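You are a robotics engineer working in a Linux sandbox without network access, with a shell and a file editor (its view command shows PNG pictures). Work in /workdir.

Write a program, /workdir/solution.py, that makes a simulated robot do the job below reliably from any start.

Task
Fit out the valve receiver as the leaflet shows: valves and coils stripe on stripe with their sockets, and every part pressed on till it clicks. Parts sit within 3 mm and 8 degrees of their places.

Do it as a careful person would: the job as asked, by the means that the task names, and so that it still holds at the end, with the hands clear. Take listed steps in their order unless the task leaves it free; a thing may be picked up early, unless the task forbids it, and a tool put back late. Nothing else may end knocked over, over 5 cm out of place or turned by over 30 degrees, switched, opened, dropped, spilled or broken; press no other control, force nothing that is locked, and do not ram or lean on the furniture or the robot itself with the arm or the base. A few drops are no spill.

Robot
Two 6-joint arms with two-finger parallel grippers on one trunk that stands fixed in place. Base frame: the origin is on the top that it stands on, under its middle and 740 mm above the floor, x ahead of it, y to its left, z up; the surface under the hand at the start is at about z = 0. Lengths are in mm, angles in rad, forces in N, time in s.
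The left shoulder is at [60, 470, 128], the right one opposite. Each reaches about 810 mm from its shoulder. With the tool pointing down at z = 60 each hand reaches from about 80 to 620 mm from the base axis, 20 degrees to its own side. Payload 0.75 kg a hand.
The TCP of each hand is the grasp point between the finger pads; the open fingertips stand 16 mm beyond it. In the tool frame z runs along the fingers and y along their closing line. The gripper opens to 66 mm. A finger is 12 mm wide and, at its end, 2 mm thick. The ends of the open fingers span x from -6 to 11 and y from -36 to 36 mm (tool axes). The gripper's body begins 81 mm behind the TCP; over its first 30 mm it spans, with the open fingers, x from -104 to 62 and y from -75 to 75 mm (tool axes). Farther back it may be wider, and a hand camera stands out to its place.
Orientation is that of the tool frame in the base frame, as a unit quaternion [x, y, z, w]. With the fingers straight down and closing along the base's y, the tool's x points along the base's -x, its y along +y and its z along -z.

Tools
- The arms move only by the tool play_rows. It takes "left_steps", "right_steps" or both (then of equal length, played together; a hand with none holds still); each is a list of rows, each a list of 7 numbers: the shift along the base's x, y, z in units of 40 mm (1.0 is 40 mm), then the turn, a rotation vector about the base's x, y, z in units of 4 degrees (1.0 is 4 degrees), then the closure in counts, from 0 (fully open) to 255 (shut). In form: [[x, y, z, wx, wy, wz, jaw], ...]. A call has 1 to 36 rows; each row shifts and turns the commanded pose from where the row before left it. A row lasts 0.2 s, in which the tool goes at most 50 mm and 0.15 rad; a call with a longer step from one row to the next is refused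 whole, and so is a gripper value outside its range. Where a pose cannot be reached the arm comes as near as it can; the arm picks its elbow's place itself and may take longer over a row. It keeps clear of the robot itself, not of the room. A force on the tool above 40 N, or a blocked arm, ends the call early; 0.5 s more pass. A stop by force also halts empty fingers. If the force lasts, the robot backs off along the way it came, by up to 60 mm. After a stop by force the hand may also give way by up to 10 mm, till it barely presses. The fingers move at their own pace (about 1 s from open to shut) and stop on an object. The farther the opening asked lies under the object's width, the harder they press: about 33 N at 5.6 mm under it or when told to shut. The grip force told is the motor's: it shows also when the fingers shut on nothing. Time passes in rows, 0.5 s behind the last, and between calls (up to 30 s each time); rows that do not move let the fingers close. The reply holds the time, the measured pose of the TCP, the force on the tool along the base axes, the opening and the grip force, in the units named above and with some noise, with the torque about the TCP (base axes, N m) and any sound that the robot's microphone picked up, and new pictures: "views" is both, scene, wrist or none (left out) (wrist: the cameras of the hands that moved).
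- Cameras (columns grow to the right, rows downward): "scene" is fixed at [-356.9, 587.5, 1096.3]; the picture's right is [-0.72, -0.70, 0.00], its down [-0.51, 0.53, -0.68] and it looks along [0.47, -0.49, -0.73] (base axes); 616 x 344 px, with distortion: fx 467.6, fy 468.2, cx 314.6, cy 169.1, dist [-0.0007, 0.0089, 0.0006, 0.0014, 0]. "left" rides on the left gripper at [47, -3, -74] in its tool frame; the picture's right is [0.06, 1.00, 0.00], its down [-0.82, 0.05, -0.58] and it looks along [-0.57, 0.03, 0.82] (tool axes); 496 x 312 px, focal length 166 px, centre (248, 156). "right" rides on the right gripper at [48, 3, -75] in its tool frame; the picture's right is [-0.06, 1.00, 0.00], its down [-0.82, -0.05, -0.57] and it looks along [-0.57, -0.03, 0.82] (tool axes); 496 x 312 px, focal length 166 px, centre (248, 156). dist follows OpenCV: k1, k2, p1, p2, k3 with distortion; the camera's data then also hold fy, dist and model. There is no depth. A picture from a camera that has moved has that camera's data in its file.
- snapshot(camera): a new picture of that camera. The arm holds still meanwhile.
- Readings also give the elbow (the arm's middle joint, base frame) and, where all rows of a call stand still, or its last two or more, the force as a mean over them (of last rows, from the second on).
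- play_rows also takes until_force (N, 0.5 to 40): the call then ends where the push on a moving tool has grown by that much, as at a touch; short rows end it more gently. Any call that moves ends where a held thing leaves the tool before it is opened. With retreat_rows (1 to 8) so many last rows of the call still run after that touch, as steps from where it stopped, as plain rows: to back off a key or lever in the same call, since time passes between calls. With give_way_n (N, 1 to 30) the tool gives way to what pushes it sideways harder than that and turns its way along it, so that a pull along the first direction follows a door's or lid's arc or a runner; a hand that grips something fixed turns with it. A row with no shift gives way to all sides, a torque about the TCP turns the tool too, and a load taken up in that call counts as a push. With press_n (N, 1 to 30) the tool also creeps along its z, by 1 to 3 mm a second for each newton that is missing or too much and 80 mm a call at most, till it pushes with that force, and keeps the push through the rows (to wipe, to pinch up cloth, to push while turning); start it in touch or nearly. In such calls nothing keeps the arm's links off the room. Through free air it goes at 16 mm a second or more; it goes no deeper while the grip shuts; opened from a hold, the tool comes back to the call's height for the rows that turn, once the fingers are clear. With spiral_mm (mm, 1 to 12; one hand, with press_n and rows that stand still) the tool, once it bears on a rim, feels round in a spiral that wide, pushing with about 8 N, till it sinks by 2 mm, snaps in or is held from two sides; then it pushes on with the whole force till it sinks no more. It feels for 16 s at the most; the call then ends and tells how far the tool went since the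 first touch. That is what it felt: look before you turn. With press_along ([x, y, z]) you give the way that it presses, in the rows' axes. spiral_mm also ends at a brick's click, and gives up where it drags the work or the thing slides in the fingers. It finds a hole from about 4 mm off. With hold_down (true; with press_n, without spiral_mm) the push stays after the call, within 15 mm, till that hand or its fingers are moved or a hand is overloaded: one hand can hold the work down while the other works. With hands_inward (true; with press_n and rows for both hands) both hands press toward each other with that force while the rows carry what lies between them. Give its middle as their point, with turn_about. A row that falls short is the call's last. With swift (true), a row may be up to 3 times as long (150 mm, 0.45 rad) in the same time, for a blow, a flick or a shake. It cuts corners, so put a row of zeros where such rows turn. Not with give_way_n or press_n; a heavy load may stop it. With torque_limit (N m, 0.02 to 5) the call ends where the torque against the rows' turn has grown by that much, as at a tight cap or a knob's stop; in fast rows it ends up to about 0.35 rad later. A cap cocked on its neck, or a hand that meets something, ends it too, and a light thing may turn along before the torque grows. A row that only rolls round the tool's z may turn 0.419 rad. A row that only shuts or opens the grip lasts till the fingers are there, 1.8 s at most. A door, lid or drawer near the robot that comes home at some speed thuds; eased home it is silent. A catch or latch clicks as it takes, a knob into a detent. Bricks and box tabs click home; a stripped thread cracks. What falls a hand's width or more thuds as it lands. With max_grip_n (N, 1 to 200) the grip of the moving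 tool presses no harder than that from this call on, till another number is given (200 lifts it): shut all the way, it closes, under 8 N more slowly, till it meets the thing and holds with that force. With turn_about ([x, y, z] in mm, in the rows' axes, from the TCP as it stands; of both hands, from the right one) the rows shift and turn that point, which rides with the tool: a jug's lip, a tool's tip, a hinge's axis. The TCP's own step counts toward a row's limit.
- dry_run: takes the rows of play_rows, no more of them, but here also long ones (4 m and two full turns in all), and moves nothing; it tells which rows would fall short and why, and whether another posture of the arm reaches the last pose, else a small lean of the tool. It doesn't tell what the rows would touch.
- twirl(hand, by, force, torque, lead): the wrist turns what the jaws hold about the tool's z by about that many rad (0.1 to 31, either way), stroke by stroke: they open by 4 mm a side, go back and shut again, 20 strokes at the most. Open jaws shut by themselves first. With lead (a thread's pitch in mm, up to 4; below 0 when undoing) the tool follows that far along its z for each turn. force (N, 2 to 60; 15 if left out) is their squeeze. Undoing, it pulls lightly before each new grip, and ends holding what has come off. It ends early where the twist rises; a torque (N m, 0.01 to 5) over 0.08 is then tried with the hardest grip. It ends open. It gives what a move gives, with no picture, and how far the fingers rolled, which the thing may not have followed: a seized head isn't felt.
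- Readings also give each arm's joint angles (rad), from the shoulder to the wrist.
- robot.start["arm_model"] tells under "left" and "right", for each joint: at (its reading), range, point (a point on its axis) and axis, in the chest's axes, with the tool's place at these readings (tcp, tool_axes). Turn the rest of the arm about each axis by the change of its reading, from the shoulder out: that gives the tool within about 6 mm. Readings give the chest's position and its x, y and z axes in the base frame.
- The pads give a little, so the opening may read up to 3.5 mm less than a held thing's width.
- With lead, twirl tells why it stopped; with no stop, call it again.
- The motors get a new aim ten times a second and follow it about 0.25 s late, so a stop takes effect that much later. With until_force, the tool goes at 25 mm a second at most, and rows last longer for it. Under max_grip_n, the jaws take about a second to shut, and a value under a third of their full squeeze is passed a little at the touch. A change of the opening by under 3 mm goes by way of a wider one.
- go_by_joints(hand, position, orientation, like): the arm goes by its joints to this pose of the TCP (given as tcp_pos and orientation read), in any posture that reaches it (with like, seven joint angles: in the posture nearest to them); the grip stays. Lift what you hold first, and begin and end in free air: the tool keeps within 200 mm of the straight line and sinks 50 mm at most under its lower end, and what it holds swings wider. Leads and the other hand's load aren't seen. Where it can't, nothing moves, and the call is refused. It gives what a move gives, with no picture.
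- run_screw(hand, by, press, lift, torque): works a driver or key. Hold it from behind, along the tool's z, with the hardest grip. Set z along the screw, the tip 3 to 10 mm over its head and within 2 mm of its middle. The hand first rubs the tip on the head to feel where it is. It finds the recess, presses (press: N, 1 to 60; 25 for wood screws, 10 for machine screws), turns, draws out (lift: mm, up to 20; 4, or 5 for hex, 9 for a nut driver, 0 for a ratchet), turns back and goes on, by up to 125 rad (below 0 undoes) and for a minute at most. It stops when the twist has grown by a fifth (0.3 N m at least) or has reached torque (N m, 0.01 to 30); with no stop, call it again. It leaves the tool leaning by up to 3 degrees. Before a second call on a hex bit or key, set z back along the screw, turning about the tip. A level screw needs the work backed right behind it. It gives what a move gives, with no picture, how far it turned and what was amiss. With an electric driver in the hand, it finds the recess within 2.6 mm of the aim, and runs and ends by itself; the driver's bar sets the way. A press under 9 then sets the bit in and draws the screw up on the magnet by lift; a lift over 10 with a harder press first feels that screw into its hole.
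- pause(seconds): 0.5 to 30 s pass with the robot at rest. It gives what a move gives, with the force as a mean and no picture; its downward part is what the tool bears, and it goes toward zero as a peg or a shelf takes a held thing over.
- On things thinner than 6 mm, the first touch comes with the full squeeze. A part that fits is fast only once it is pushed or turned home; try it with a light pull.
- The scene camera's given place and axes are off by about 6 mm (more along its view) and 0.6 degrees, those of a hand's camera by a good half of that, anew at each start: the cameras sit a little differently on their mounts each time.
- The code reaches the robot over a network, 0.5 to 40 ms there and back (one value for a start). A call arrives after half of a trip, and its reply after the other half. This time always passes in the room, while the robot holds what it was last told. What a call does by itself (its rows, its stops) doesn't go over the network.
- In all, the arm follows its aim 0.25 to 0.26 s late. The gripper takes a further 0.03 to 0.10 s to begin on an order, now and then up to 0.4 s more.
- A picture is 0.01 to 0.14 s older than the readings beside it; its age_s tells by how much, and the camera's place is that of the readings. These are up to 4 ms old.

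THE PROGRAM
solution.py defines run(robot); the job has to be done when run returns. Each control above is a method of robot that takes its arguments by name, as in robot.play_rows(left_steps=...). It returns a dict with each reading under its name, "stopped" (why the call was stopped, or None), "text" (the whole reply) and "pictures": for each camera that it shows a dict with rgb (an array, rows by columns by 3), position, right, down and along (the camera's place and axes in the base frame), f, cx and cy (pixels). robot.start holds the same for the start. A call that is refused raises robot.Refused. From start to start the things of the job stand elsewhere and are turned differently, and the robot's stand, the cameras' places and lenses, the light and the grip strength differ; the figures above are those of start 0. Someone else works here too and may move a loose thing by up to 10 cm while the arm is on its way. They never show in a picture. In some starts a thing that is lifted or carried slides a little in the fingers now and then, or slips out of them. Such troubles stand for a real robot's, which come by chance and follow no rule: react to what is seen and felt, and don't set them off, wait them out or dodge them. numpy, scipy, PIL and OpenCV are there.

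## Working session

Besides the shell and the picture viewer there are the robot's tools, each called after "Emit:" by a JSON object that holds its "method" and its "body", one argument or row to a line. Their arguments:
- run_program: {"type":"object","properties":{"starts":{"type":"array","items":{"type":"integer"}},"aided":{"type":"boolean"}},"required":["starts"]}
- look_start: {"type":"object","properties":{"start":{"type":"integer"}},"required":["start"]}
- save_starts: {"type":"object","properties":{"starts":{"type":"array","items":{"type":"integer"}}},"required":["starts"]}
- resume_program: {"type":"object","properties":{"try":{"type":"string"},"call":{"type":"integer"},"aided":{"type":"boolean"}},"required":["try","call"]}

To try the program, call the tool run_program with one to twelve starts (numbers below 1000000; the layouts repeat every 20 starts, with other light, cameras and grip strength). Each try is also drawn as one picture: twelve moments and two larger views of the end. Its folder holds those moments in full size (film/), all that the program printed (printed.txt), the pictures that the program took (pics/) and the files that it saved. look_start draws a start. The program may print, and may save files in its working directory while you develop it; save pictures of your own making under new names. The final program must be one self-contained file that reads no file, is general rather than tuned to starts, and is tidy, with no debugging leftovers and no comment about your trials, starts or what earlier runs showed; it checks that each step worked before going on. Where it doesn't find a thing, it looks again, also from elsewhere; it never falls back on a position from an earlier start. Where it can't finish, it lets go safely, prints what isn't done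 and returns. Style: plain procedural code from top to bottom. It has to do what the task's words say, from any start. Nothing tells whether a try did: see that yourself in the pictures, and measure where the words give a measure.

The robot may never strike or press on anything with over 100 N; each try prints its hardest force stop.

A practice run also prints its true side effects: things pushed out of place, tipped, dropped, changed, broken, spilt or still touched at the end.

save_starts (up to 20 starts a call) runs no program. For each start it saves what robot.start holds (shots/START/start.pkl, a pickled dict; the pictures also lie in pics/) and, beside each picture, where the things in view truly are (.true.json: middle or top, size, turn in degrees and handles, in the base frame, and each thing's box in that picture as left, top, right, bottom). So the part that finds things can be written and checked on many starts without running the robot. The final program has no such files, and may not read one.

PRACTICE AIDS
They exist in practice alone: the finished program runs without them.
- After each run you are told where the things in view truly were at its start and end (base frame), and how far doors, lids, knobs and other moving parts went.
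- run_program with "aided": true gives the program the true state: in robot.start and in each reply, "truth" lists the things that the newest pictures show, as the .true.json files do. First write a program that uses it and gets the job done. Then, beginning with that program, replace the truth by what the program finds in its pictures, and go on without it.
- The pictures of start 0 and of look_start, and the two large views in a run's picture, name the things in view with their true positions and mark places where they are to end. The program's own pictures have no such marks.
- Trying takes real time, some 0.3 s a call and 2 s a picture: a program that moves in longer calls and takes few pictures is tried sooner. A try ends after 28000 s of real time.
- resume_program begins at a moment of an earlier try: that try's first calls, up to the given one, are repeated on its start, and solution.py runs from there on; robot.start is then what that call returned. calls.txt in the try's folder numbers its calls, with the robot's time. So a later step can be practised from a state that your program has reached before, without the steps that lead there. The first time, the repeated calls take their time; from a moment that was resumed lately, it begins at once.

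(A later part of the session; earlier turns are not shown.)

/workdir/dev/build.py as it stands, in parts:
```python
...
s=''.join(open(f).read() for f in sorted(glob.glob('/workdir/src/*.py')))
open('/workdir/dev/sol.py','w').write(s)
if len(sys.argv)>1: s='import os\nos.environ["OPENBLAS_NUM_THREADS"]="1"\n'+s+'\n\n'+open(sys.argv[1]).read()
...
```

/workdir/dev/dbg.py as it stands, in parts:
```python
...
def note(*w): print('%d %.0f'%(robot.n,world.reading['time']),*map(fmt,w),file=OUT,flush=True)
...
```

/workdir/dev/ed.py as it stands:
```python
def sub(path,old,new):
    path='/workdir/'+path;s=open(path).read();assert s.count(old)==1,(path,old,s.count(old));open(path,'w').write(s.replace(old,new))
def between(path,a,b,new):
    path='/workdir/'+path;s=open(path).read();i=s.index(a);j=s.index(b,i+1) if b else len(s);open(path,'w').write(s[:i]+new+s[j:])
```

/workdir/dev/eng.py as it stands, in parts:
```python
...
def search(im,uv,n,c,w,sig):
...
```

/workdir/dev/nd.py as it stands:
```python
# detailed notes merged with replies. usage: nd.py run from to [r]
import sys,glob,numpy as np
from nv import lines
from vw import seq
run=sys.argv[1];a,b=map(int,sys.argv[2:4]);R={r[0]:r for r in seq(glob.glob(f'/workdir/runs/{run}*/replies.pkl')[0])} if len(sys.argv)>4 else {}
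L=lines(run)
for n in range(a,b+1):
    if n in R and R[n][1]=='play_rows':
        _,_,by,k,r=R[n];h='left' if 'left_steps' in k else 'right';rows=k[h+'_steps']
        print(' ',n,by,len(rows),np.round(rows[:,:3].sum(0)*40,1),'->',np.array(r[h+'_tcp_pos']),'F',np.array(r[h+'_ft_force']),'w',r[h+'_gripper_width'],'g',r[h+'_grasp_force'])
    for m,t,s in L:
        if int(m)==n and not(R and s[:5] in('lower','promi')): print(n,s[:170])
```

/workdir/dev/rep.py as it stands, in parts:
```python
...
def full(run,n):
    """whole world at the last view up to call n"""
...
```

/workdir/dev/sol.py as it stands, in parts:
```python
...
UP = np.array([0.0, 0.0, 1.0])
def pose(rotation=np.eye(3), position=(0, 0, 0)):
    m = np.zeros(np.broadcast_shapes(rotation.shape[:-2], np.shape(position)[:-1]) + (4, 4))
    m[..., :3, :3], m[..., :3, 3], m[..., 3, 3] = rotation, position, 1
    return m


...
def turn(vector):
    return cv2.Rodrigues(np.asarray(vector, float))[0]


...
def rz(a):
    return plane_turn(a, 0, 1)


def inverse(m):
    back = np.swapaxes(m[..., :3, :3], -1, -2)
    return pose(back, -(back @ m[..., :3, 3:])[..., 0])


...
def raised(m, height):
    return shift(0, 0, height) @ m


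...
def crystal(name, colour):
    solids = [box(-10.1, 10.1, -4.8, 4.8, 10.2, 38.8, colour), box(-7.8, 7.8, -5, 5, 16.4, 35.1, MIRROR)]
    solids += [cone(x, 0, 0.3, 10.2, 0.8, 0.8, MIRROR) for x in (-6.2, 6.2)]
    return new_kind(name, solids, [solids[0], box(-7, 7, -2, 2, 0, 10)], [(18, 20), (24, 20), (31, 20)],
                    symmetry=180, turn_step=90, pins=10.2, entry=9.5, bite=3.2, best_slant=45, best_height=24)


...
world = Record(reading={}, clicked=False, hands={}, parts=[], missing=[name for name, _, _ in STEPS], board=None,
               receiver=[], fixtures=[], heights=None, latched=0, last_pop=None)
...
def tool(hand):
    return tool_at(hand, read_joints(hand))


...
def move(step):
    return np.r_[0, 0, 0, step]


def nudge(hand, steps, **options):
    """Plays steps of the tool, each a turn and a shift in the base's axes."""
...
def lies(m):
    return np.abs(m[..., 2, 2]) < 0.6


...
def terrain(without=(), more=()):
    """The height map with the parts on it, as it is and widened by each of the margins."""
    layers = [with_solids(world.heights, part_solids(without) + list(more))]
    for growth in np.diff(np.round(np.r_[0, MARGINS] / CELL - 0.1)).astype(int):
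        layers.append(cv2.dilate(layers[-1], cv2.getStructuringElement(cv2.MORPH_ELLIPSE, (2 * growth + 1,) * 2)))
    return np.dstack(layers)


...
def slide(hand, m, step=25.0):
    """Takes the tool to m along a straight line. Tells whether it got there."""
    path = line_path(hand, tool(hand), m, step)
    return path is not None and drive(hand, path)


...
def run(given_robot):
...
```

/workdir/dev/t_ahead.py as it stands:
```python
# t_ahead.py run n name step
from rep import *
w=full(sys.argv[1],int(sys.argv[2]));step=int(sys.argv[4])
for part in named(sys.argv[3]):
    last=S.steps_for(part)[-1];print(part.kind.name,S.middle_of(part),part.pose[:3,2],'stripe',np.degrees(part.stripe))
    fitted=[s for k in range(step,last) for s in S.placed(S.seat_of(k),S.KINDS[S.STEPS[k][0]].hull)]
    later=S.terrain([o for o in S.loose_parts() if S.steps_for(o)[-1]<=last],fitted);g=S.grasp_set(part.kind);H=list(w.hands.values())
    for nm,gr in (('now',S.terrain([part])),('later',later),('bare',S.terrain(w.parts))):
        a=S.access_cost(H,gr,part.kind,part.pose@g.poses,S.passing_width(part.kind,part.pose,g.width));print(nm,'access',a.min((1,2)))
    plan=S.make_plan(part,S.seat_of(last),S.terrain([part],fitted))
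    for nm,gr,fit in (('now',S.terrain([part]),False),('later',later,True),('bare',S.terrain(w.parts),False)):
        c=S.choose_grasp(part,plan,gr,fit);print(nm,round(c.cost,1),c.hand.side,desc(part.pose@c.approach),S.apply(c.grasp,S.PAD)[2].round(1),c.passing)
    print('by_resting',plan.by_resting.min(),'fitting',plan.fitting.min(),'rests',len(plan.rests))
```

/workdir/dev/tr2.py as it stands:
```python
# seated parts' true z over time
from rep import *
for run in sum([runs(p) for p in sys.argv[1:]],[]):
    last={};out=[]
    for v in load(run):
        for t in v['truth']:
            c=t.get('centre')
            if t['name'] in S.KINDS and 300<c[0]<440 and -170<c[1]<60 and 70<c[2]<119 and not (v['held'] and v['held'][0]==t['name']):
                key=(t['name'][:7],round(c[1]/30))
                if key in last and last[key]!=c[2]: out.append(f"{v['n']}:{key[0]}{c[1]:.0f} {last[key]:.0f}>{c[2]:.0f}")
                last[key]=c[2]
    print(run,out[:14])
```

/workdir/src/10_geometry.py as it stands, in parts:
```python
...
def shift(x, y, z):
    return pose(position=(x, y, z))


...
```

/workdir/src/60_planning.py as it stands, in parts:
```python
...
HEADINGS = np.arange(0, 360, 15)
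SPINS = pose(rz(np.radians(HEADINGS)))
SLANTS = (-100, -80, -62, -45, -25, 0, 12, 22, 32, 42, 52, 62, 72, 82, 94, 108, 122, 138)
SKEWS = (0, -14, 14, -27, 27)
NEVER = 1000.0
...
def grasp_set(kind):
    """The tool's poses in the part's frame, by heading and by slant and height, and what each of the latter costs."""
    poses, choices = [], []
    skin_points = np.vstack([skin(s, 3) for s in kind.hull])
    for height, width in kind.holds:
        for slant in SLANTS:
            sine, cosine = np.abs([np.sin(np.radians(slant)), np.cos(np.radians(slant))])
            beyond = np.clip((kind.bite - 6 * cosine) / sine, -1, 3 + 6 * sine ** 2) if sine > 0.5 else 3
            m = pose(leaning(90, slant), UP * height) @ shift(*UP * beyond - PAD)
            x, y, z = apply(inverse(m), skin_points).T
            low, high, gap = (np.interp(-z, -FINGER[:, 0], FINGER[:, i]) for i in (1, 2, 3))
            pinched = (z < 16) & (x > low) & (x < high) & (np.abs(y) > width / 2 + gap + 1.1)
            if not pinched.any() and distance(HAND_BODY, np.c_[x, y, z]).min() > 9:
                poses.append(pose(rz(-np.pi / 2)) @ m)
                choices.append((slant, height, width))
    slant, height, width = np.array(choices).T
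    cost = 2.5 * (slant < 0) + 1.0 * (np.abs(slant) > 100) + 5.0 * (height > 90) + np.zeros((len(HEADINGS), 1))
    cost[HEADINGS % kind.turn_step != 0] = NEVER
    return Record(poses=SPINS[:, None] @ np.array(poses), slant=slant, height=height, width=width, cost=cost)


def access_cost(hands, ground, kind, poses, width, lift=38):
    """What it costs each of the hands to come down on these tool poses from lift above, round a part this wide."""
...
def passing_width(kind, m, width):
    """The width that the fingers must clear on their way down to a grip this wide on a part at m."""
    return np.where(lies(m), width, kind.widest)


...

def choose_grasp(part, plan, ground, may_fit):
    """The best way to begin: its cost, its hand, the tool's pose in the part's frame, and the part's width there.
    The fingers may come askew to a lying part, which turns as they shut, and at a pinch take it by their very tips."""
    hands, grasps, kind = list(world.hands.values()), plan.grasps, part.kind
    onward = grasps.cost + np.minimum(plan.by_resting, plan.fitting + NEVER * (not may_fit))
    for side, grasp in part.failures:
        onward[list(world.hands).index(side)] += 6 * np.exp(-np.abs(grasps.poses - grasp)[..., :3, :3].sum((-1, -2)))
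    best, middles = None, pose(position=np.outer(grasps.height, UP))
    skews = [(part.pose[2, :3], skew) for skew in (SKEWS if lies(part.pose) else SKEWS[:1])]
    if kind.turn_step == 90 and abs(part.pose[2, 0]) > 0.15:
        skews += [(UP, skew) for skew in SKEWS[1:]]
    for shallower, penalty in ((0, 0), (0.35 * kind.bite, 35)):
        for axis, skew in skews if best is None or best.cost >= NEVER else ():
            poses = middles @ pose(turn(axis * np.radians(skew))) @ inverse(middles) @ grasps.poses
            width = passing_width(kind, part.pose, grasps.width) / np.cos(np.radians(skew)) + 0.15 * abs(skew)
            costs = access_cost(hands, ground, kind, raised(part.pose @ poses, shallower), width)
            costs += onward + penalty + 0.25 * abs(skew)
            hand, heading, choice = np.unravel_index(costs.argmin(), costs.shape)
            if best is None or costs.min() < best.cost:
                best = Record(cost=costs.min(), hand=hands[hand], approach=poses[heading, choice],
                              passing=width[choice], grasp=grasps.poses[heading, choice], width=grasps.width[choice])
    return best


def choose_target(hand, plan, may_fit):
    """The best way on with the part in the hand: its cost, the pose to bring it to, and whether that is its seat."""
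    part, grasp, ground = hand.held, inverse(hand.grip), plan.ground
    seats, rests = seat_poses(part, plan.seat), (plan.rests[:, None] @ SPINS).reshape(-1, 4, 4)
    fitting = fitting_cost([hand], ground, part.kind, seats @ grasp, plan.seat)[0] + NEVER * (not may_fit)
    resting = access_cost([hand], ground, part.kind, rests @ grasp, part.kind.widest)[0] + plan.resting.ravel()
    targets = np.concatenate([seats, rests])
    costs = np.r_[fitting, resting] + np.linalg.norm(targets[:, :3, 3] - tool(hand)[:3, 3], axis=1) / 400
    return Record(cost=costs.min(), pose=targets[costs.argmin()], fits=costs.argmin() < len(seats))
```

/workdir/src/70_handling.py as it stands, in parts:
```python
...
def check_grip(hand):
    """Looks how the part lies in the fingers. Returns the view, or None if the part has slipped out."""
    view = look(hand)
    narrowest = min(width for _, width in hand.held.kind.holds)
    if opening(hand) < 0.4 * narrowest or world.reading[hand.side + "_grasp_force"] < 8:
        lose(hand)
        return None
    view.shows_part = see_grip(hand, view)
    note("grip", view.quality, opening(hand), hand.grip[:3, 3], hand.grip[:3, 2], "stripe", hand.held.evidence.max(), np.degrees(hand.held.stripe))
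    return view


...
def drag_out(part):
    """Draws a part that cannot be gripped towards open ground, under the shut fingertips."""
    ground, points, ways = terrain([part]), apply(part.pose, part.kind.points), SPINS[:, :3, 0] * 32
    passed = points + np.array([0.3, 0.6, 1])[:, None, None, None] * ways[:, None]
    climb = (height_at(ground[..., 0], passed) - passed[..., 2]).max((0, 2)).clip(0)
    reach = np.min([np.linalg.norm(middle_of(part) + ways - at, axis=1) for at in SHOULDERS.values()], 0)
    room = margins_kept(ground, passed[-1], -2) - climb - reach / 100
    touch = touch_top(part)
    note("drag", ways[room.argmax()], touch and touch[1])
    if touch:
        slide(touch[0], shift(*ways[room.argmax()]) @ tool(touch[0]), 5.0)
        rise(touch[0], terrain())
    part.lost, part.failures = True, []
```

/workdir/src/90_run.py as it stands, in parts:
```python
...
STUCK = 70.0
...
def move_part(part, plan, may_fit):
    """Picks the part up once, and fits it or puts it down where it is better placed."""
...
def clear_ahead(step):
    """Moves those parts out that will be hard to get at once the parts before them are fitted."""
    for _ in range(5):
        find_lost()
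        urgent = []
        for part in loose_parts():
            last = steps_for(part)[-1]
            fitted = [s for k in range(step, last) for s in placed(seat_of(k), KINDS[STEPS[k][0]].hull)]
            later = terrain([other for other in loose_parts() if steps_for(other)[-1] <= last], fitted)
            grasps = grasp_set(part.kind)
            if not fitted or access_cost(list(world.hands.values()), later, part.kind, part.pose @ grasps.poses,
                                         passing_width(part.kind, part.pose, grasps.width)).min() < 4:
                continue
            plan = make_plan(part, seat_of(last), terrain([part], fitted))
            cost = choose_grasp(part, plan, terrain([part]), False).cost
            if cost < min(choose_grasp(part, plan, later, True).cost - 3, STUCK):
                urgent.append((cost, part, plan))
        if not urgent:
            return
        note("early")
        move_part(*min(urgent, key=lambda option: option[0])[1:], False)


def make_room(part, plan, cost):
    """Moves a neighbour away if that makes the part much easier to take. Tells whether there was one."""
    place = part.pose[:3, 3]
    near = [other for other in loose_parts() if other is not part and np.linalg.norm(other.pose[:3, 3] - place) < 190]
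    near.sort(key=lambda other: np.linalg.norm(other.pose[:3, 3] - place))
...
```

```bash
cd /workdir; cat > /tmp/e.py <<'E'
import sys;sys.path.insert(0,'/workdir/dev')
from ed import *
P='src/60_planning.py';H='src/70_handling.py'
sub(P,'SLANTS = (-100, -80, -62, -45, -25, 0, 12, 22, 32, 42, 52, 62, 72, 82, 94, 108, 122, 138)\nSKEWS = (0, -14, 14, -27, 27)',
'SLANTS = (-122, -110, -100, -80, -71, -62, -45, -25, 0, 12, 22, 32, 42, 52, 62, 68, 74, 82, 94, 102, 110, 122, 138)\nSKEWS, ROLLS = (0, -14, 14, -27, 27, -36, 36), (0, -9, 9, -16, 16, -27, 27)')
sub(P,'''    cost[HEADINGS % kind.turn_step != 0] = NEVER
    return Record(poses=SPINS[:, None] @ np.array(poses), slant=slant, height=height, width=width, cost=cost)
''','''    flat_on = (HEADINGS[:, None] % 180 == 0) & (kind.turn_step == 90)
    cost += NEVER * (HEADINGS[:, None] % kind.turn_step != 0) + 15 * flat_on
    width = np.where(flat_on, 2 * kind.lying, width)
    return Record(poses=SPINS[:, None] @ np.array(poses), slant=slant, height=height, width=width, cost=cost)
''')
between(P,'def choose_grasp','def choose_target','''def approaches(part, grasps):
    """The tool's poses from which the fingers, as they shut, turn the part into each grasp, the width that they must
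    clear, and the cost: squarely, askew to a part that is not held upright by a ring, or rolled over a lying crystal."""
    middles, upward, boxy = pose(position=np.outer(grasps.height, UP)), part.pose[2, :3], part.kind.turn_step == 90
    for roll in ROLLS if boxy and lies(part.pose) else ROLLS[:1]:
        for skew in SKEWS if boxy or lies(part.pose) else SKEWS[:1]:
            lift = upward * 0.22 * abs(roll) * (abs(upward[0]) < 0.15)
            askew = pose(turn(upward * np.radians(skew)) @ rz(np.radians(roll)), lift)
            width = passing_width(part.kind, part.pose, grasps.width) / np.cos(np.radians(skew)) + 0.15 * abs(skew)
            cost = 0.25 * abs(skew) + 8 * (abs(skew) > 30) + 0.25 * abs(roll) + 4 * np.linalg.norm(lift)
            yield middles @ askew @ inverse(middles) @ grasps.poses, width, cost


def choose_grasp(part, plan, ground, may_fit):
    """The best way to begin: its cost, its hand, the tool's pose in the part's frame, and the part's width there.
    Where there is no other, the part is taken by the very tips of the fingers."""
    hands, grasps, kind = list(world.hands.values()), plan.grasps, part.kind
    onward = grasps.cost + np.minimum(plan.by_resting, plan.fitting + NEVER * (not may_fit))
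    for side, grasp in part.failures:
        onward[list(world.hands).index(side)] += 6 * np.exp(-np.abs(grasps.poses - grasp)[..., :3, :3].sum((-1, -2)))
    best = Record(cost=np.inf)
    for shallower, penalty in ((0, 0), (0.35 * kind.bite, 35)):
        for poses, width, cost in approaches(part, grasps):
            if onward.min() + penalty + cost < best.cost:
                costs = access_cost(hands, ground, kind, raised(part.pose @ poses, shallower), width)
                costs += onward + penalty + cost
                hand, heading, choice = np.unravel_index(costs.argmin(), costs.shape)
                at = (heading, choice)
                if costs.min() < best.cost:
                    best = Record(cost=costs.min(), hand=hands[hand], approach=poses[at], passing=width[at],
                                  grasp=grasps.poses[at], width=grasps.width[at])
    return best


''')
sub(H,"    narrowest = min(width for _, width in hand.held.kind.holds)\n","    narrowest = min(2 * hand.held.kind.lying, *(width for _, width in hand.held.kind.holds))\n")
E
python3 /tmp/e.py; python3 dev/build.py dev/dbg.py; cd dev; python3 t_mc.py 40 | cut -c1-230; python3 t_ahead.py 023_start58 63 blue 0 | head -20
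```

```text
blue crystal 0 never 0.03 >70 0.03 median 31 t 0.4 0.11 40 [(495, -81, 28)]
small valve 0 never 0.00 >70 0.00 median 30 t 0.7 0.08 22 []
tall valve 0 never 0.00 >70 0.00 median 28 t 0.4 0.05 22 []
screening can 0 never 0.00 >70 0.00 median 26 t 0.9 0.08 28 []
fluted knob 1 never 0.00 >70 0.03 median 16 t 0.2 0.01 12 []
red coil 1 never 0.00 >70 0.00 median 10 t 0.7 0.03 22 []
blue crystal 1 never 0.57 >70 0.57 median 1001 t 0.5 0.23 40 [(513, 89, 300), (498, -99, 142), (516, -135, 326), (514, -140, 220), (497, -58, 125), (501, 14, 110), (524, 82, 298)]
blue crystal [505.5 -17.1  12.6] [-0.8 -0.7 -0. ] stripe 0.0
now access [1000. 1000.]
later access [1000. 1000.]
bare access [1000. 1000.]
now 38.5 right (500,-21,27 h-153 l-16 r-8) 17.6 22.712272586997962
later 1001.1 right (490,-30,3 h40 l132 r0) 24.7 20.0
bare 38.5 right (500,-21,27 h-153 l-16 r-8) 17.6 22.712272586997962
by_resting 14.735123 fitting 1.086037850725123 rests 40
```

```bash
cd /workdir; cat > /tmp/e.py <<'E'
import sys;sys.path.insert(0,'/workdir/dev')
from ed import *
H='src/70_handling.py';R='src/90_run.py'
sub(H,"        slide(touch[0], shift(*ways[room.argmax()]) @ tool(touch[0]), 5.0)\n","        nudge(touch[0], [move(ways[room.argmax()] / 10)] * 10, press_n=5, press_along=[0, 0, -1])\n")
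sub(R,"        urgent = []\n","        urgent, blocked = [], []\n")
sub(R,'''            cost = choose_grasp(part, plan, terrain([part]), False).cost
            if cost < min(choose_grasp(part, plan, later, True).cost - 3, STUCK):
                urgent.append((cost, part, plan))
        if not urgent:
            return
        note("early")
        move_part(*min(urgent, key=lambda option: option[0])[1:], False)
''','''            cost = choose_grasp(part, plan, terrain([part]), False).cost
            later_cost = choose_grasp(part, plan, later, True).cost
            if cost < min(later_cost - 3, NEVER):
                urgent.append((cost, part, plan))
            elif later_cost > STUCK:
                blocked.append((part, plan, choose_grasp(part, plan, terrain([part]), True).cost))
        note("early", len(urgent), len(blocked))
        cost, part, plan = min(urgent, key=lambda option: option[0], default=(NEVER, None, None))
        if part and (cost < STUCK or not make_room(part, plan, cost)):
            move_part(part, plan, False)
        elif not part and not any(make_room(*option) for option in blocked):
            return
''')
E
python3 /tmp/e.py; python3 dev/build.py dev/dbg.py; cd dev; cat nv.py; python3 nd.py 023_start69 270 316 | grep -v -E "swoop|share|true held|promise" | cut -c1-160 | head -50; grep -n "class Record" -A8 ../src/10_geometry.py
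```

```text
# condensed notes: one line per move. usage: nv.py 017_start41 [from to]
import sys,re,glob
def lines(run): return [l.rstrip('\n').split(' ',2) for l in open(glob.glob(f'/workdir/runs/{run}*/notes.txt')[0]) if l[0].isdigit()]
if __name__=='__main__':
  L=lines(sys.argv[1]);a,b=(map(int,sys.argv[2:4]) if len(sys.argv)>2 else(0,1e9));out=''
  for n,t,s in L:
    if not a<=int(n)<=b: continue
    w=s.split();k=w[0]
    if k=='choice': m=re.match(r'choice (.*) ([\d.]+) (left|right)',s);out+=f'\n{n} {m[1][:7]} {float(m[2]):.0f}{m[3][0]}:'
    elif k=='STEP': out+=' #'+w[1]
    elif k in('early','make'): out+=' #'+k
    elif k=='LOST': out+=f'\n{n} {s}'
    elif k=='picked': out+=f' P{n}('+' '.join(re.findall(r'\] (-?[\d.]+) [\d.]+\]',s))+')'
    elif k=='promise': out+=' '+w[1].lstrip('0') if float(w[1])<.55 else ' .'
    elif k=='pick': out+=' o'+w[2][:-3]
    elif k=='swoop': out+='s'
    elif k=='lower': out+='l'
    elif k=='rub': out+='r'
    elif k=='push': out+='p'
    elif k=='shut': out+=f' shut{float(w[1])-float(w[3]):+.0f}'
    elif k=='share': out+=' g'+w[1].lstrip('0') if float(w[1])<.45 else ' g'
    elif k=='target': out+=f' |{n} '+('FIT' if w[2]=='True' else 'ring' if w[5] in('9.3]','11.0]') else 'flat' if s.endswith('1.00]') and float(w[1])<999 else 'lay')+f'{float(w[1]):.0f}'
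    elif k=='line': out+=' ' if w[-1]=='True' else ' NOTFREE'
    elif k=='down': out+=' down'
    elif k in('again','drag'): out+=f'\n{n} {s}'
    elif k=='loose': out+='~'
    elif k=='opened': out+='O'
    elif k=='lift': out+='^'
    elif k=='no': out+=' NOROUTE'+','.join(w[2:5])
    elif k in('short','BOARD'): out+=' '+k.upper()
    elif k=='left': out+=' left'+s[5:s.index(']')+1]
    elif k=='!!': out+='!' if s.endswith('None snap') else ' !!'+s[13:60]
  print(out)
270 lower [-0.1 0.3 -1.3] -0.20
271 shut 30.10 expected 30.00
272 lift [-1.7 -2.3 10.6] -5.40
274 grip 0.57 30.10 [28.3 -0.3 71.9] [-0.37 0.00 -0.93] stripe 0.49 -1.10
274 target 10.92 True [412.5 11.5 61.0] [0.00 0.00 1.00]
276 grip 0.52 30.10 [29.5 -0.1 72.1] [-0.40 0.00 -0.92] stripe 0.75 -0.85
276 line up (411,9,138 h45 l23 r0) True
279 lower [0.1 1.0 15.6] 0.20
280 lower [-0.4 0.2 8.8] -0.40
281 lower [0.3 0.2 4.6] -0.50
282 lower [0.1 0.6 1.4] -0.90
283 push [-0.6 -1.1 -2.3] [0.0 0.1 -0.4] -0.70
284 push [-1.6 -2.0 -2.3] [-0.1 0.4 -0.4] 1.80
285 !! play_rows None snap
285 push [-0.3 -0.9 -3.1] [-0.0 0.1 -0.4] 1.00
286 opened [-3.7 -0.3 -2.5] True
288 !! play_rows None pop
289 left [-0.1 -0.3 0.1] [0.1 -0.0 0.0]
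294 lower [0.2 0.6 21.6] -0.70
295 lower [0.2 0.3 16.0] -0.60
296 lower [0.5 0.6 14.8] 2.90
297 lower [0.4 0.6 14.7] 5.40
298 lower [0.3 0.3 14.7] 9.00
299 push [-0.2 -0.1 -0.1] [0.2 -0.1 -0.1] 6.90
300 push [0.0 -0.1 -0.1] [0.3 0.1 -0.1] 11.40
301 push [-0.0 0.0 -0.2] [0.2 -0.0 0.0] 12.60
302 push [0.1 0.1 -0.2] [0.1 0.2 0.0] 18.50
303 again red coil -0.66 4
307 !! play_rows None snap
308 lower [0.2 1.6 13.9] 6.10
309 again screening can 0.10 5
310 STEP 5 green coil
310 choice green coil 17.67 right (368,-266,32 h62 l44 r15) 61.76
312 seen [0.0 0.0 0.0] [0.0 0.0 0.0] stripe 0.00 0.00 0.32
312 LOST green coil [380.6 -238.3 23.2]
```

```bash
cd /workdir
sed -i "s/elif k in('early','make'): out+=' #'+k/elif k=='make' or k=='early' and w[1:]!=['0','0']: out+=' #'+k+''.join(w[1:3])/" dev/nv.py; cd dev; timeout 500 python3 fake.py 18 2>&1 | tail -5 | cut -c1-200
```

```text
Every part is pressed home.
real 113 cpu 134 calls 471 views 107 seated 12
```

Emit:
{"method": "run_program", "body": {
  "starts": [78,79,61,62,64,65],
  "aided": true
}}

```text
start 78: the program ran to its end; ended at 1005 s after 550 calls; force stops 0; side effects: none; picture: runs/024_start78/film.png
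truly, at the start (base frame, mm): small valve middle [231.0, -46.0, 24.0], turned -132.0 degrees; small valve middle [290.0, 247.0, 41.0], turned -40.0 degrees; tall valve middle [519.0, -258.0, 29.0], turned -150.0 degrees; black metal valve middle [316.0, -291.0, 24.0], turned 83.0 degrees; red coil middle [248.0, 43.0, 25.0], turned -177.0 degrees; green coil middle [517.0, -442.0, 16.0], turned -54.0 degrees; blue crystal middle [515.0, -13.0, 14.0], turned -49.0 degrees; yellow crystal middle [222.0, -292.0, 14.0], turned 35.0 degrees; screening can middle [401.0, 151.0, 56.0], turned 170.0 degrees; fluted knob middle [197.0, 103.0, 11.0], turned -108.0 degrees; screening can middle [500.0, 158.0, 56.0], turned -89.0 degrees; fluted knob middle [216.0, -103.0, 20.0], turned -152.0 degrees; receiver chassis middle [374.0, -64.0, 65.0], turned -90.0 degrees; blue work board middle [374.0, -64.0, 13.0], turned -90.0 degrees; receiver leaflet middle [659.0, -64.0, 133.0], turned -90.0 degrees; orange t-shirt middle [278.0, 398.0, 51.0], its own corners (two of the hem, then the upper outer ends) [[279.0, 484.0, 1.0], [250.0, 446.0, 2.0], [187.0, 320.0, 1.0], [207.0, 464.0, 1.0]], the middle of its top edge [241.0, 344.0, 77.0], 11% lying open
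truly, at the end (base frame, mm): tall valve middle [372.0, -50.0, 117.0], turned -89.0 degrees; black metal valve middle [366.0, -120.0, 103.0], turned -89.0 degrees; red coil middle [432.0, -12.0, 101.0], turned -88.0 degrees; green coil middle [374.0, 20.0, 101.0], turned -91.0 degrees; blue crystal middle [312.0, -24.0, 81.0], turned 88.0 degrees; yellow crystal middle [312.0, -80.0, 81.0], turned 90.0 degrees; screening can middle [432.0, -76.0, 106.0], turned -117.0 degrees; fluted knob middle [316.0, -164.0, 76.0], turned -94.0 degrees; screening can middle [432.0, 52.0, 106.0], turned -64.0 degrees; fluted knob middle [316.0, 48.0, 76.0], turned -166.0 degrees; orange t-shirt middle [278.0, 398.0, 51.0], its own corners (two of the hem, then the upper outer ends) [[279.0, 484.0, 1.0], [250.0, 446.0, 2.0], [187.0, 320.0, 1.0], [207.0, 464.0, 1.0]], the middle of its top edge [241.0, 344.0, 77.0], 11% lying open; green t-shirt middle [332.0, -517.0, 35.0], its own corners (two of the hem, then the upper outer ends) [[293.0, -397.0, 2.0], [193.0, -550.0, 11.0], [266.0, -575.0, 12.0], [342.0, -464.0, 1.0]], the middle of its top edge [278.0, -623.0, 7.0], 13% lying open; folded blue t-shirt middle [582.0, 387.0, 29.0], turned -89.0 degrees; folded blue t-shirt middle [588.0, 394.0, 10.0], turned -91.0 degrees; receiver chassis middle [374.0, -64.0, 65.0], turned -90.0 degrees; blue work board middle [374.0, -64.0, 13.0], turned -90.0 degrees
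Every part is pressed home.
real 1053 cpu 141 calls 550 views 124 seated 12

start 79: the program ran to its end; ended at 1022 s after 585 calls; force stops 0; side effects: none; picture: runs/024_start79/film.png
truly, at the start (base frame, mm): small valve middle [321.0, 280.0, 15.0], turned 1.0 degrees; small valve middle [202.0, 104.0, 41.0], turned -37.0 degrees; tall valve middle [506.0, -126.0, 30.0], turned 93.0 degrees; black metal valve middle [543.0, -372.0, 42.0], turned -159.0 degrees; red coil middle [179.0, -83.0, 40.0], turned -95.0 degrees; green coil middle [470.0, -281.0, 25.0], turned -89.0 degrees; blue crystal middle [210.0, -349.0, 13.0], turned -127.0 degrees; yellow crystal middle [221.0, -170.0, 14.0], turned -46.0 degrees; screening can middle [588.0, 202.0, 20.0], turned -88.0 degrees; fluted knob middle [144.0, 84.0, 11.0], turned 155.0 degrees; screening can middle [249.0, 46.0, 56.0], turned -179.0 degrees; fluted knob middle [515.0, -2.0, 20.0], turned 48.0 degrees; receiver chassis middle [374.0, -64.0, 65.0], turned -90.0 degrees; green t-shirt middle [329.0, -518.0, 42.0], its own corners (two of the hem, then the upper outer ends) [[293.0, -397.0, 2.0], [195.0, -551.0, 11.0], [266.0, -576.0, 11.0], [343.0, -464.0, 1.0]], the middle of its top edge [277.0, -623.0, 8.0], 12% lying open; blue work board middle [374.0, -64.0, 13.0], turned -90.0 degrees; receiver leaflet middle [655.0, -67.0, 133.0], turned -92.0 degrees
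truly, at the end (base frame, mm): tall valve middle [372.0, -50.0, 117.0], turned -89.0 degrees; black metal valve middle [366.0, -120.0, 103.0], turned -88.0 degrees; red coil middle [432.0, -12.0, 101.0], turned -89.0 degrees; green coil middle [374.0, 20.0, 101.0], turned -90.0 degrees; blue crystal middle [312.0, -24.0, 81.0], turned 89.0 degrees; yellow crystal middle [312.0, -80.0, 81.0], turned 91.0 degrees; screening can middle [432.0, -76.0, 106.0], turned -128.0 degrees; fluted knob middle [316.0, -164.0, 76.0], turned 50.0 degrees; screening can middle [432.0, 52.0, 106.0], turned 158.0 degrees; fluted knob middle [316.0, 48.0, 76.0], turned 103.0 degrees; orange t-shirt middle [278.0, 398.0, 51.0], its own corners (two of the hem, then the upper outer ends) [[279.0, 484.0, 1.0], [250.0, 446.0, 2.0], [187.0, 319.0, 1.0], [207.0, 464.0, 1.0]], the middle of its top edge [242.0, 344.0, 76.0], 12% lying open; green t-shirt middle [329.0, -518.0, 42.0], its own corners (two of the hem, then the upper outer ends) [[293.0, -397.0, 2.0], [195.0, -551.0, 11.0], [266.0, -576.0, 11.0], [343.0, -464.0, 1.0]], the middle of its top edge [277.0, -623.0, 8.0], 12% lying open; folded blue t-shirt middle [582.0, 387.0, 29.0], turned -89.0 degrees; folded blue t-shirt middle [588.0, 394.0, 10.0], turned -91.0 degrees; receiver chassis middle [374.0, -64.0, 65.0], turned -90.0 degrees
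Every part is pressed home.
real 987 cpu 171 calls 585 views 129 seated 12

start 61: the program ran to its end; ended at 1062 s after 594 calls; force stops 0; side effects: none; picture: runs/024_start61/film.png
truly, at the start (base frame, mm): small valve middle [254.0, 83.0, 24.0], turned -163.0 degrees; small valve middle [282.0, 146.0, 24.0], turned -111.0 degrees; tall valve middle [419.0, -324.0, 29.0], turned 42.0 degrees; black metal valve middle [233.0, -111.0, 24.0], turned -130.0 degrees; red coil middle [474.0, -382.0, 40.0], turned -101.0 degrees; green coil middle [195.0, -249.0, 40.0], turned -41.0 degrees; blue crystal middle [504.0, -21.0, 14.0], turned -68.0 degrees; yellow crystal middle [183.0, -316.0, 5.0], turned -11.0 degrees; screening can middle [347.0, 158.0, 56.0], turned 175.0 degrees; fluted knob middle [151.0, -67.0, 11.0], turned -149.0 degrees; screening can middle [127.0, 180.0, 47.0], turned 157.0 degrees; fluted knob middle [501.0, 37.0, 20.0], turned 146.0 degrees; receiver chassis middle [374.0, -64.0, 65.0], turned -90.0 degrees; blue work board middle [374.0, -64.0, 13.0], turned -90.0 degrees; orange t-shirt middle [278.0, 398.0, 51.0], its own corners (two of the hem, then the upper outer ends) [[279.0, 484.0, 1.0], [250.0, 446.0, 2.0], [187.0, 320.0, 1.0], [207.0, 464.0, 1.0]], the middle of its top edge [241.0, 344.0, 77.0], 11% lying open; receiver leaflet middle [652.0, -91.0, 133.0], turned -89.0 degrees
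truly, at the end (base frame, mm): tall valve middle [372.0, -50.0, 117.0], turned -90.0 degrees; black metal valve middle [366.0, -120.0, 103.0], turned -90.0 degrees; red coil middle [432.0, -12.0, 101.0], turned -90.0 degrees; green coil middle [374.0, 20.0, 101.0], turned -90.0 degrees; blue crystal middle [312.0, -24.0, 81.0], turned 91.0 degrees; yellow crystal middle [312.0, -80.0, 81.0], turned -91.0 degrees; screening can middle [432.0, 52.0, 106.0], turned -157.0 degrees; fluted knob middle [316.0, 48.0, 76.0], turned -105.0 degrees; screening can middle [432.0, -76.0, 106.0], turned 112.0 degrees; fluted knob middle [316.0, -164.0, 76.0], turned -6.0 degrees; orange t-shirt middle [278.0, 398.0, 51.0], its own corners (two of the hem, then the upper outer ends) [[279.0, 484.0, 1.0], [250.0, 446.0, 2.0], [187.0, 320.0, 1.0], [207.0, 464.0, 1.0]], the middle of its top edge [241.0, 344.0, 77.0], 11% lying open; green t-shirt middle [329.0, -517.0, 42.0], its own corners (two of the hem, then the upper outer ends) [[293.0, -397.0, 2.0], [195.0, -551.0, 11.0], [266.0, -576.0, 11.0], [343.0, -464.0, 1.0]], the middle of its top edge [277.0, -623.0, 8.0], 12% lying open; grey caddy middle [319.0, 688.0, 21.0], turned -90.0 degrees; folded blue t-shirt middle [582.0, 387.0, 29.0], turned -89.0 degrees; folded blue t-shirt middle [588.0, 394.0, 10.0], turned -91.0 degrees; receiver chassis middle [374.0, -64.0, 65.0], turned -90.0 degrees
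Every part is pressed home.
real 1013 cpu 148 calls 594 views 138 seated 12

start 62: the program ran to its end; ended at 1001 s after 559 calls; force stops 0; side effects: none; picture: runs/024_start62/film.png
truly, at the start (base frame, mm): small valve middle [305.0, 188.0, 24.0], turned 71.0 degrees; small valve middle [227.0, 119.0, 24.0], turned 104.0 degrees; tall valve middle [512.0, -55.0, 30.0], turned 97.0 degrees; black metal valve middle [176.0, -136.0, 42.0], turned -115.0 degrees; red coil middle [236.0, -180.0, 24.0], turned -88.0 degrees; green coil middle [420.0, -402.0, 16.0], turned 15.0 degrees; blue crystal middle [247.0, -80.0, 14.0], turned -46.0 degrees; yellow crystal middle [535.0, -301.0, 20.0], turned 95.0 degrees; screening can middle [472.0, 191.0, 56.0], turned -90.0 degrees; fluted knob middle [230.0, 54.0, 20.0], turned 1.0 degrees; screening can middle [406.0, 127.0, 56.0], turned 66.0 degrees; fluted knob middle [197.0, 221.0, 15.0], turned 13.0 degrees; receiver chassis middle [374.0, -64.0, 65.0], turned -90.0 degrees; blue work board middle [374.0, -64.0, 13.0], turned -90.0 degrees; orange t-shirt middle [278.0, 398.0, 51.0], its own corners (two of the hem, then the upper outer ends) [[279.0, 484.0, 1.0], [250.0, 446.0, 2.0], [187.0, 320.0, 1.0], [207.0, 464.0, 1.0]], the middle of its top edge [241.0, 344.0, 77.0], 11% lying open; receiver leaflet middle [656.0, -56.0, 133.0], turned -89.0 degrees
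truly, at the end (base frame, mm): tall valve middle [372.0, -50.0, 117.0], turned -91.0 degrees; black metal valve middle [366.0, -120.0, 103.0], turned -88.0 degrees; red coil middle [432.0, -12.0, 101.0], turned -88.0 degrees; green coil middle [374.0, 20.0, 101.0], turned -89.0 degrees; blue crystal middle [312.0, -24.0, 81.0], turned 90.0 degrees; yellow crystal middle [312.0, -80.0, 81.0], turned 91.0 degrees; screening can middle [432.0, 52.0, 106.0], turned -68.0 degrees; fluted knob middle [316.0, 48.0, 76.0], turned 14.0 degrees; screening can middle [432.0, -76.0, 106.0], turned 142.0 degrees; fluted knob middle [316.0, -164.0, 76.0], turned 175.0 degrees; orange t-shirt middle [278.0, 398.0, 51.0], its own corners (two of the hem, then the upper outer ends) [[279.0, 484.0, 1.0], [250.0, 446.0, 2.0], [187.0, 320.0, 1.0], [207.0, 464.0, 1.0]], the middle of its top edge [241.0, 344.0, 77.0], 11% lying open; green t-shirt middle [329.0, -517.0, 42.0], its own corners (two of the hem, then the upper outer ends) [[293.0, -397.0, 2.0], [195.0, -550.0, 11.0], [266.0, -575.0, 11.0], [343.0, -464.0, 1.0]], the middle of its top edge [277.0, -623.0, 8.0], 12% lying open; grey caddy middle [319.0, 688.0, 21.0], turned -90.0 degrees; folded blue t-shirt middle [582.0, 387.0, 29.0], turned -89.0 degrees; folded blue t-shirt middle [588.0, 394.0, 10.0], turned -91.0 degrees; receiver chassis middle [374.0, -64.0, 65.0], turned -90.0 degrees
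Every part is pressed home.
real 983 cpu 143 calls 559 views 124 seated 12

start 64: the program ran to its end; ended at 1083 s after 602 calls; force stops 0; side effects: none; picture: runs/024_start64/film.png
truly, at the start (base frame, mm): small valve middle [233.0, 54.0, 24.0], turned 134.0 degrees; small valve middle [211.0, 121.0, 23.0], turned -105.0 degrees; tall valve middle [284.0, -348.0, 30.0], turned -162.0 degrees; black metal valve middle [526.0, -50.0, 24.0], turned -26.0 degrees; red coil middle [512.0, -383.0, 40.0], turned 18.0 degrees; green coil middle [219.0, -268.0, 25.0], turned -58.0 degrees; blue crystal middle [228.0, -20.0, 14.0], turned 99.0 degrees; yellow crystal middle [247.0, -92.0, 14.0], turned 148.0 degrees; screening can middle [496.0, 174.0, 56.0], turned -73.0 degrees; fluted knob middle [160.0, -76.0, 11.0], turned -72.0 degrees; screening can middle [512.0, 45.0, 56.0], turned 179.0 degrees; fluted knob middle [206.0, 207.0, 16.0], turned 144.0 degrees; receiver chassis middle [374.0, -64.0, 65.0], turned -90.0 degrees; blue work board middle [374.0, -64.0, 13.0], turned -90.0 degrees; orange t-shirt middle [278.0, 398.0, 51.0], its own corners (two of the hem, then the upper outer ends) [[279.0, 484.0, 1.0], [250.0, 446.0, 2.0], [187.0, 320.0, 1.0], [207.0, 464.0, 1.0]], the middle of its top edge [241.0, 344.0, 77.0], 11% lying open; green t-shirt middle [329.0, -518.0, 42.0], its own corners (two of the hem, then the upper outer ends) [[293.0, -397.0, 2.0], [195.0, -551.0, 11.0], [266.0, -576.0, 11.0], [343.0, -464.0, 1.0]], the middle of its top edge [277.0, -623.0, 8.0], 12% lying open
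truly, at the end (base frame, mm): tall valve middle [372.0, -50.0, 117.0], turned -90.0 degrees; black metal valve middle [366.0, -120.0, 103.0], turned -91.0 degrees; red coil middle [432.0, -12.0, 101.0], turned -89.0 degrees; green coil middle [374.0, 20.0, 101.0], turned -88.0 degrees; blue crystal middle [312.0, -24.0, 81.0], turned 90.0 degrees; yellow crystal middle [312.0, -80.0, 81.0], turned 90.0 degrees; screening can middle [432.0, 52.0, 106.0], turned -67.0 degrees; fluted knob middle [316.0, 48.0, 76.0], turned -40.0 degrees; screening can middle [432.0, -76.0, 106.0], turned -107.0 degrees; fluted knob middle [316.0, -164.0, 76.0], turned -82.0 degrees; orange t-shirt middle [278.0, 398.0, 51.0], its own corners (two of the hem, then the upper outer ends) [[279.0, 484.0, 1.0], [250.0, 446.0, 2.0], [187.0, 320.0, 1.0], [207.0, 464.0, 1.0]], the middle of its top edge [241.0, 344.0, 77.0], 11% lying open; green t-shirt middle [329.0, -518.0, 42.0], its own corners (two of the hem, then the upper outer ends) [[293.0, -397.0, 2.0], [195.0, -551.0, 11.0], [266.0, -576.0, 11.0], [343.0, -464.0, 1.0]], the middle of its top edge [277.0, -623.0, 8.0], 12% lying open; folded blue t-shirt middle [582.0, 387.0, 29.0], turned -89.0 degrees; folded blue t-shirt middle [588.0, 394.0, 10.0], turned -91.0 degrees; receiver chassis middle [374.0, -64.0, 65.0], turned -90.0 degrees
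Every part is pressed home.
real 1015 cpu 153 calls 602 views 134 seated 12

start 65: the program ran to its end; ended at 1083 s after 610 calls; force stops 0; side effects: none; picture: runs/024_start65/film.png
truly, at the start (base frame, mm): small valve middle [255.0, 199.0, 24.0], turned -117.0 degrees; small valve middle [517.0, 62.0, 24.0], turned 95.0 degrees; tall valve middle [318.0, -303.0, 29.0], turned -12.0 degrees; black metal valve middle [184.0, -230.0, 42.0], turned 125.0 degrees; red coil middle [197.0, -54.0, 40.0], turned -178.0 degrees; green coil middle [522.0, -207.0, 24.0], turned -116.0 degrees; blue crystal middle [555.0, -398.0, 5.0], turned -9.0 degrees; yellow crystal middle [180.0, -150.0, 5.0], turned -90.0 degrees; screening can middle [434.0, 186.0, 56.0], turned 57.0 degrees; fluted knob middle [359.0, 280.0, 11.0], turned 86.0 degrees; screening can middle [163.0, 176.0, 47.0], turned 143.0 degrees; fluted knob middle [525.0, 171.0, 20.0], turned -112.0 degrees; receiver chassis middle [374.0, -64.0, 65.0], turned -90.0 degrees; blue work board middle [374.0, -64.0, 13.0], turned -90.0 degrees; orange t-shirt middle [278.0, 398.0, 51.0], its own corners (two of the hem, then the upper outer ends) [[279.0, 484.0, 1.0], [250.0, 446.0, 2.0], [187.0, 320.0, 1.0], [208.0, 464.0, 1.0]], the middle of its top edge [241.0, 344.0, 77.0], 11% lying open; receiver leaflet middle [659.0, -64.0, 133.0], turned -90.0 degrees
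truly, at the end (base frame, mm): tall valve middle [372.0, -50.0, 117.0], turned -90.0 degrees; black metal valve middle [366.0, -120.0, 103.0], turned -91.0 degrees; red coil middle [432.0, -12.0, 101.0], turned -88.0 degrees; green coil middle [374.0, 20.0, 101.0], turned -89.0 degrees; blue crystal middle [312.0, -24.0, 81.0], turned -92.0 degrees; yellow crystal middle [312.0, -80.0, 81.0], turned -89.0 degrees; screening can middle [432.0, 52.0, 106.0], turned 23.0 degrees; fluted knob middle [316.0, -164.0, 76.0], turned -65.0 degrees; screening can middle [432.0, -76.0, 106.0], turned 113.0 degrees; fluted knob middle [316.0, 48.0, 76.0], turned -141.0 degrees; orange t-shirt middle [278.0, 398.0, 51.0], its own corners (two of the hem, then the upper outer ends) [[279.0, 484.0, 1.0], [250.0, 446.0, 2.0], [187.0, 320.0, 1.0], [208.0, 464.0, 1.0]], the middle of its top edge [241.0, 344.0, 77.0], 11% lying open; green t-shirt middle [329.0, -518.0, 42.0], its own corners (two of the hem, then the upper outer ends) [[292.0, -397.0, 2.0], [195.0, -551.0, 11.0], [265.0, -576.0, 11.0], [342.0, -465.0, 1.0]], the middle of its top edge [277.0, -623.0, 8.0], 12% lying open; grey caddy middle [319.0, 688.0, 21.0], turned -90.0 degrees; folded blue t-shirt middle [583.0, 387.0, 29.0], turned -89.0 degrees; folded blue t-shirt middle [588.0, 393.0, 10.0], turned -91.0 degrees; receiver chassis middle [374.0, -64.0, 65.0], turned -90.0 degrees
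Every part is pressed home.
real 1013 cpu 139 calls 610 views 136 seated 12
```

```bash
cd /workdir; cd dev; python3 tr2.py 024 | head; cat > odd.py <<'E'
# only the irregular lines of a batch: odd.py 024
import sys,glob,subprocess,re
for r in sorted(glob.glob(f'/workdir/runs/{sys.argv[1]}*')):
    r=r.split('/')[-1];L=subprocess.run(['python3','nv.py',r],capture_output=True,text=True).stdout.split('\n');print(r,len(L),L[0][:110])
    for l in L[1:]:
        bad=re.search(r'LOST|again|drag|NOT|NOROUTE|SHORT|!!|make|rr|O.*O|\|.*\||\^\^\^|sssssss| g\.[0-3]',l) or ' o' in l and '|' not in l or 'FIT' in l and 'left[' not in l or re.search(r' (\d+)[lr]:',l) and int(re.search(r' (\d+)[lr]:',l)[1])>50
        if bad: print('  ',l[:170])
E
python3 odd.py 024 | head -60; python3 odd.py 022 | grep -v -E "drag|LOST small" | head -40
```

```text
024_start61 []
024_start62 []
024_start64 []
024_start65 []
024_start78 []
024_start79 []
024_start61 29  P51(0.95 0.87 0.83 0.82 0.80 0.76 0.75 0.68 0.87 0.75 0.69 0.45) P62(0.54) P67(0.67) #early20
   86 blue cr 46r: . . o32ssl shut+1^ g.37 |98 lay20 g.27  g.27 |101 lay21 g.23  g.24 |104 lay21 g.24  g.26 |108 lay21 g.21  g.21 |111 lay22 g.22  g.23lll
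   121 LOST blue crystal [161.7 -148.9 3.3] !!stopped in row 22 (right hand): the arm was blo P131(0.79) #0
   514 blue cr 2r: NOROUTE5,13,13 NOROUTE3,13,13
024_start62 28  P50(0.95 0.88 0.86 0.86 0.85 0.75 0.51 0.45 0.86 0.86 0.79 0.77) P62(0.85 0.51) P67(0.83) #early10
   380 tall va 14r: . . o65ssl shut-1^ g |391 ring15 g.38 sllll down
024_start64 32  P51(0.93 0.87 0.86 0.86 0.81 0.79 0.78 0.77 0.84 0.63 0.72 0.54) P57(0.68) #early10
   383 LOST black metal valve [360.6 -313.9 53.1] P394(0.81) P399(0.78)
   401 black m 26r: . . o66ssl shut+5
024_start65 36  P50(0.94 0.91 0.89 0.82 0.82 0.80 0.76 0.70 0.97 0.90 0.94 0.57) P55(0.68) #early10
   147 small v 7l: . . o60sll shut+1^ g |159 FIT6 g g |162 ring18 g slllll down
   440 tall va 7r: . . o66ssll shut-3^ g |452 FIT7 g ssllrrr g ssllll!lO . left[-0.6 0.1 0.1] #7
024_start78 29  P50(0.92 0.85 0.85 0.84 0.84 0.80 0.77 0.74 0.88 0.69 0.80 0.58) P59(0.91 0.64) #early10
   228 LOST red coil [254.4 34.1 23.6] P240(0.84) P246(0.86)
   469 blue cr 2r: . . o52sll shut-0^ g |480 FIT2 g ssllrr!rO . left[1.0 0.2 -0.3] #10
024_start79 30  P49(0.84 0.82 0.82 0.66 0.64 0.63 0.59 0.63 0.82 0.71 0.64 0.42) P62(0.76 0.48) P73(0.54) #early20
   91 tall va 48r: . .53 o42sssl shut-1^ g.28 |103 lay29 g.37 slll down #0
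   425 black m 5r: . . o65ssll shut-0^ g |437 FIT3 g ssllllpppOpp!p !!None popOpp!pO . left[-0.9 -1.1 0.1] #8
   489 blue cr 7r: . . o52ssssss
   500 blue cr 15r: . . o40sll shut-1^ g |511 FIT8 g sslll!p !!None popO!O .50 left[-0.7 -0.2 0.5] #10
022_start51 32  P49(0.91 0.89 0.78 0.77 0.77 0.74 0.71 0.74 0.85 0.80 0.87 0.57) P55(0.61) #early
   564 LOST fluted knob [104.3 7.7 10.5] P577(0.87)
   577 fluted  4r: . . o62ssl shut-2^ g |588 FIT2 NOROUTE5,13,12 g sslllp!pO . left[0.8 -0.1 -0.9]
022_start52 42  P49(0.80 0.80 0.77 0.74 0.66 0.70 0.63 0.58 0.74 0.68 0.69 0.42) P66(0.75 0.71 0.52) P72(0.58) #0
   127 small v 56r: . . o66sslssll
   420 black m 5r: . . o65ssl shut-0^ g |431 FIT3 g slllrrpppppOpp!pO . left[-0.6 0.1 0.1] #8
022_start53 29  P50(1.00 0.90 0.89 0.87 0.86 0.82 0.69 0.66 0.84 0.84 0.67 0.60) P58(0.91 0.70) #early
   58 green c 29r: .51 .52 o37sl shut-2^^ g |69 ring11 g.35 sllllll down #0
   145 small v 59r: . . o47ssl shut+0^ g |157 lay28 g sll down
   333 LOST green coil [488.0 -326.0 51.0] P344(0.65)
   344 green c 26r: . . o62ssl shut-1^ g.42 |355 lay26 g.41  g.40 |358 lay52 g.44 slll down
   490 yellow  7r: . . o38ssl shut-0^ g |501 FIT3 g sssllrr!pO . left[1.1 -0.1 -0.6] #9
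022_start54 23  P49(0.91 0.88 0.83 0.82 0.79 0.87 0.74 0.72 0.88 0.86 0.93 0.68) #early
   68 small v 14l: . . o60sll shut+1^ g |80 ring12 g.38 slllr down
   261 green c 17r: . . o65sll shut-1^ g.35 |272 lay25 g.32 slll down
022_start55 25  P49(0.92 0.87 0.83 0.81 0.78 0.78 0.72 0.70 0.87 0.82 0.73 0.53) P56(0.76 0.60) #0
022_start56 37  P50(0.85 0.79 0.77 0.70 0.69 0.62 0.62 0.49 0.77 0.71 0.72 0.52) P66(0.74 0.74 0.49 0.56) P80(0.51 0.62) #0
   246 red coi 52r: . . o66sll shut+2^ g.27 |258 ring21 g.30 sslllll down
   272 LOST red coil [363.2 -318.0 51.0] P283(0.76) P289(0.78)
   333 red coi 11r: . . o65sll shut-2^ g |344 FIT11 g sssllll!pO BOARD . left[0.6 0.4 -2.1] #5
   460 black m 27r: . . o60s
   470 LOST black metal valve [524.9 -292.2 18.7] P481(0.80) P487(0.76)
```

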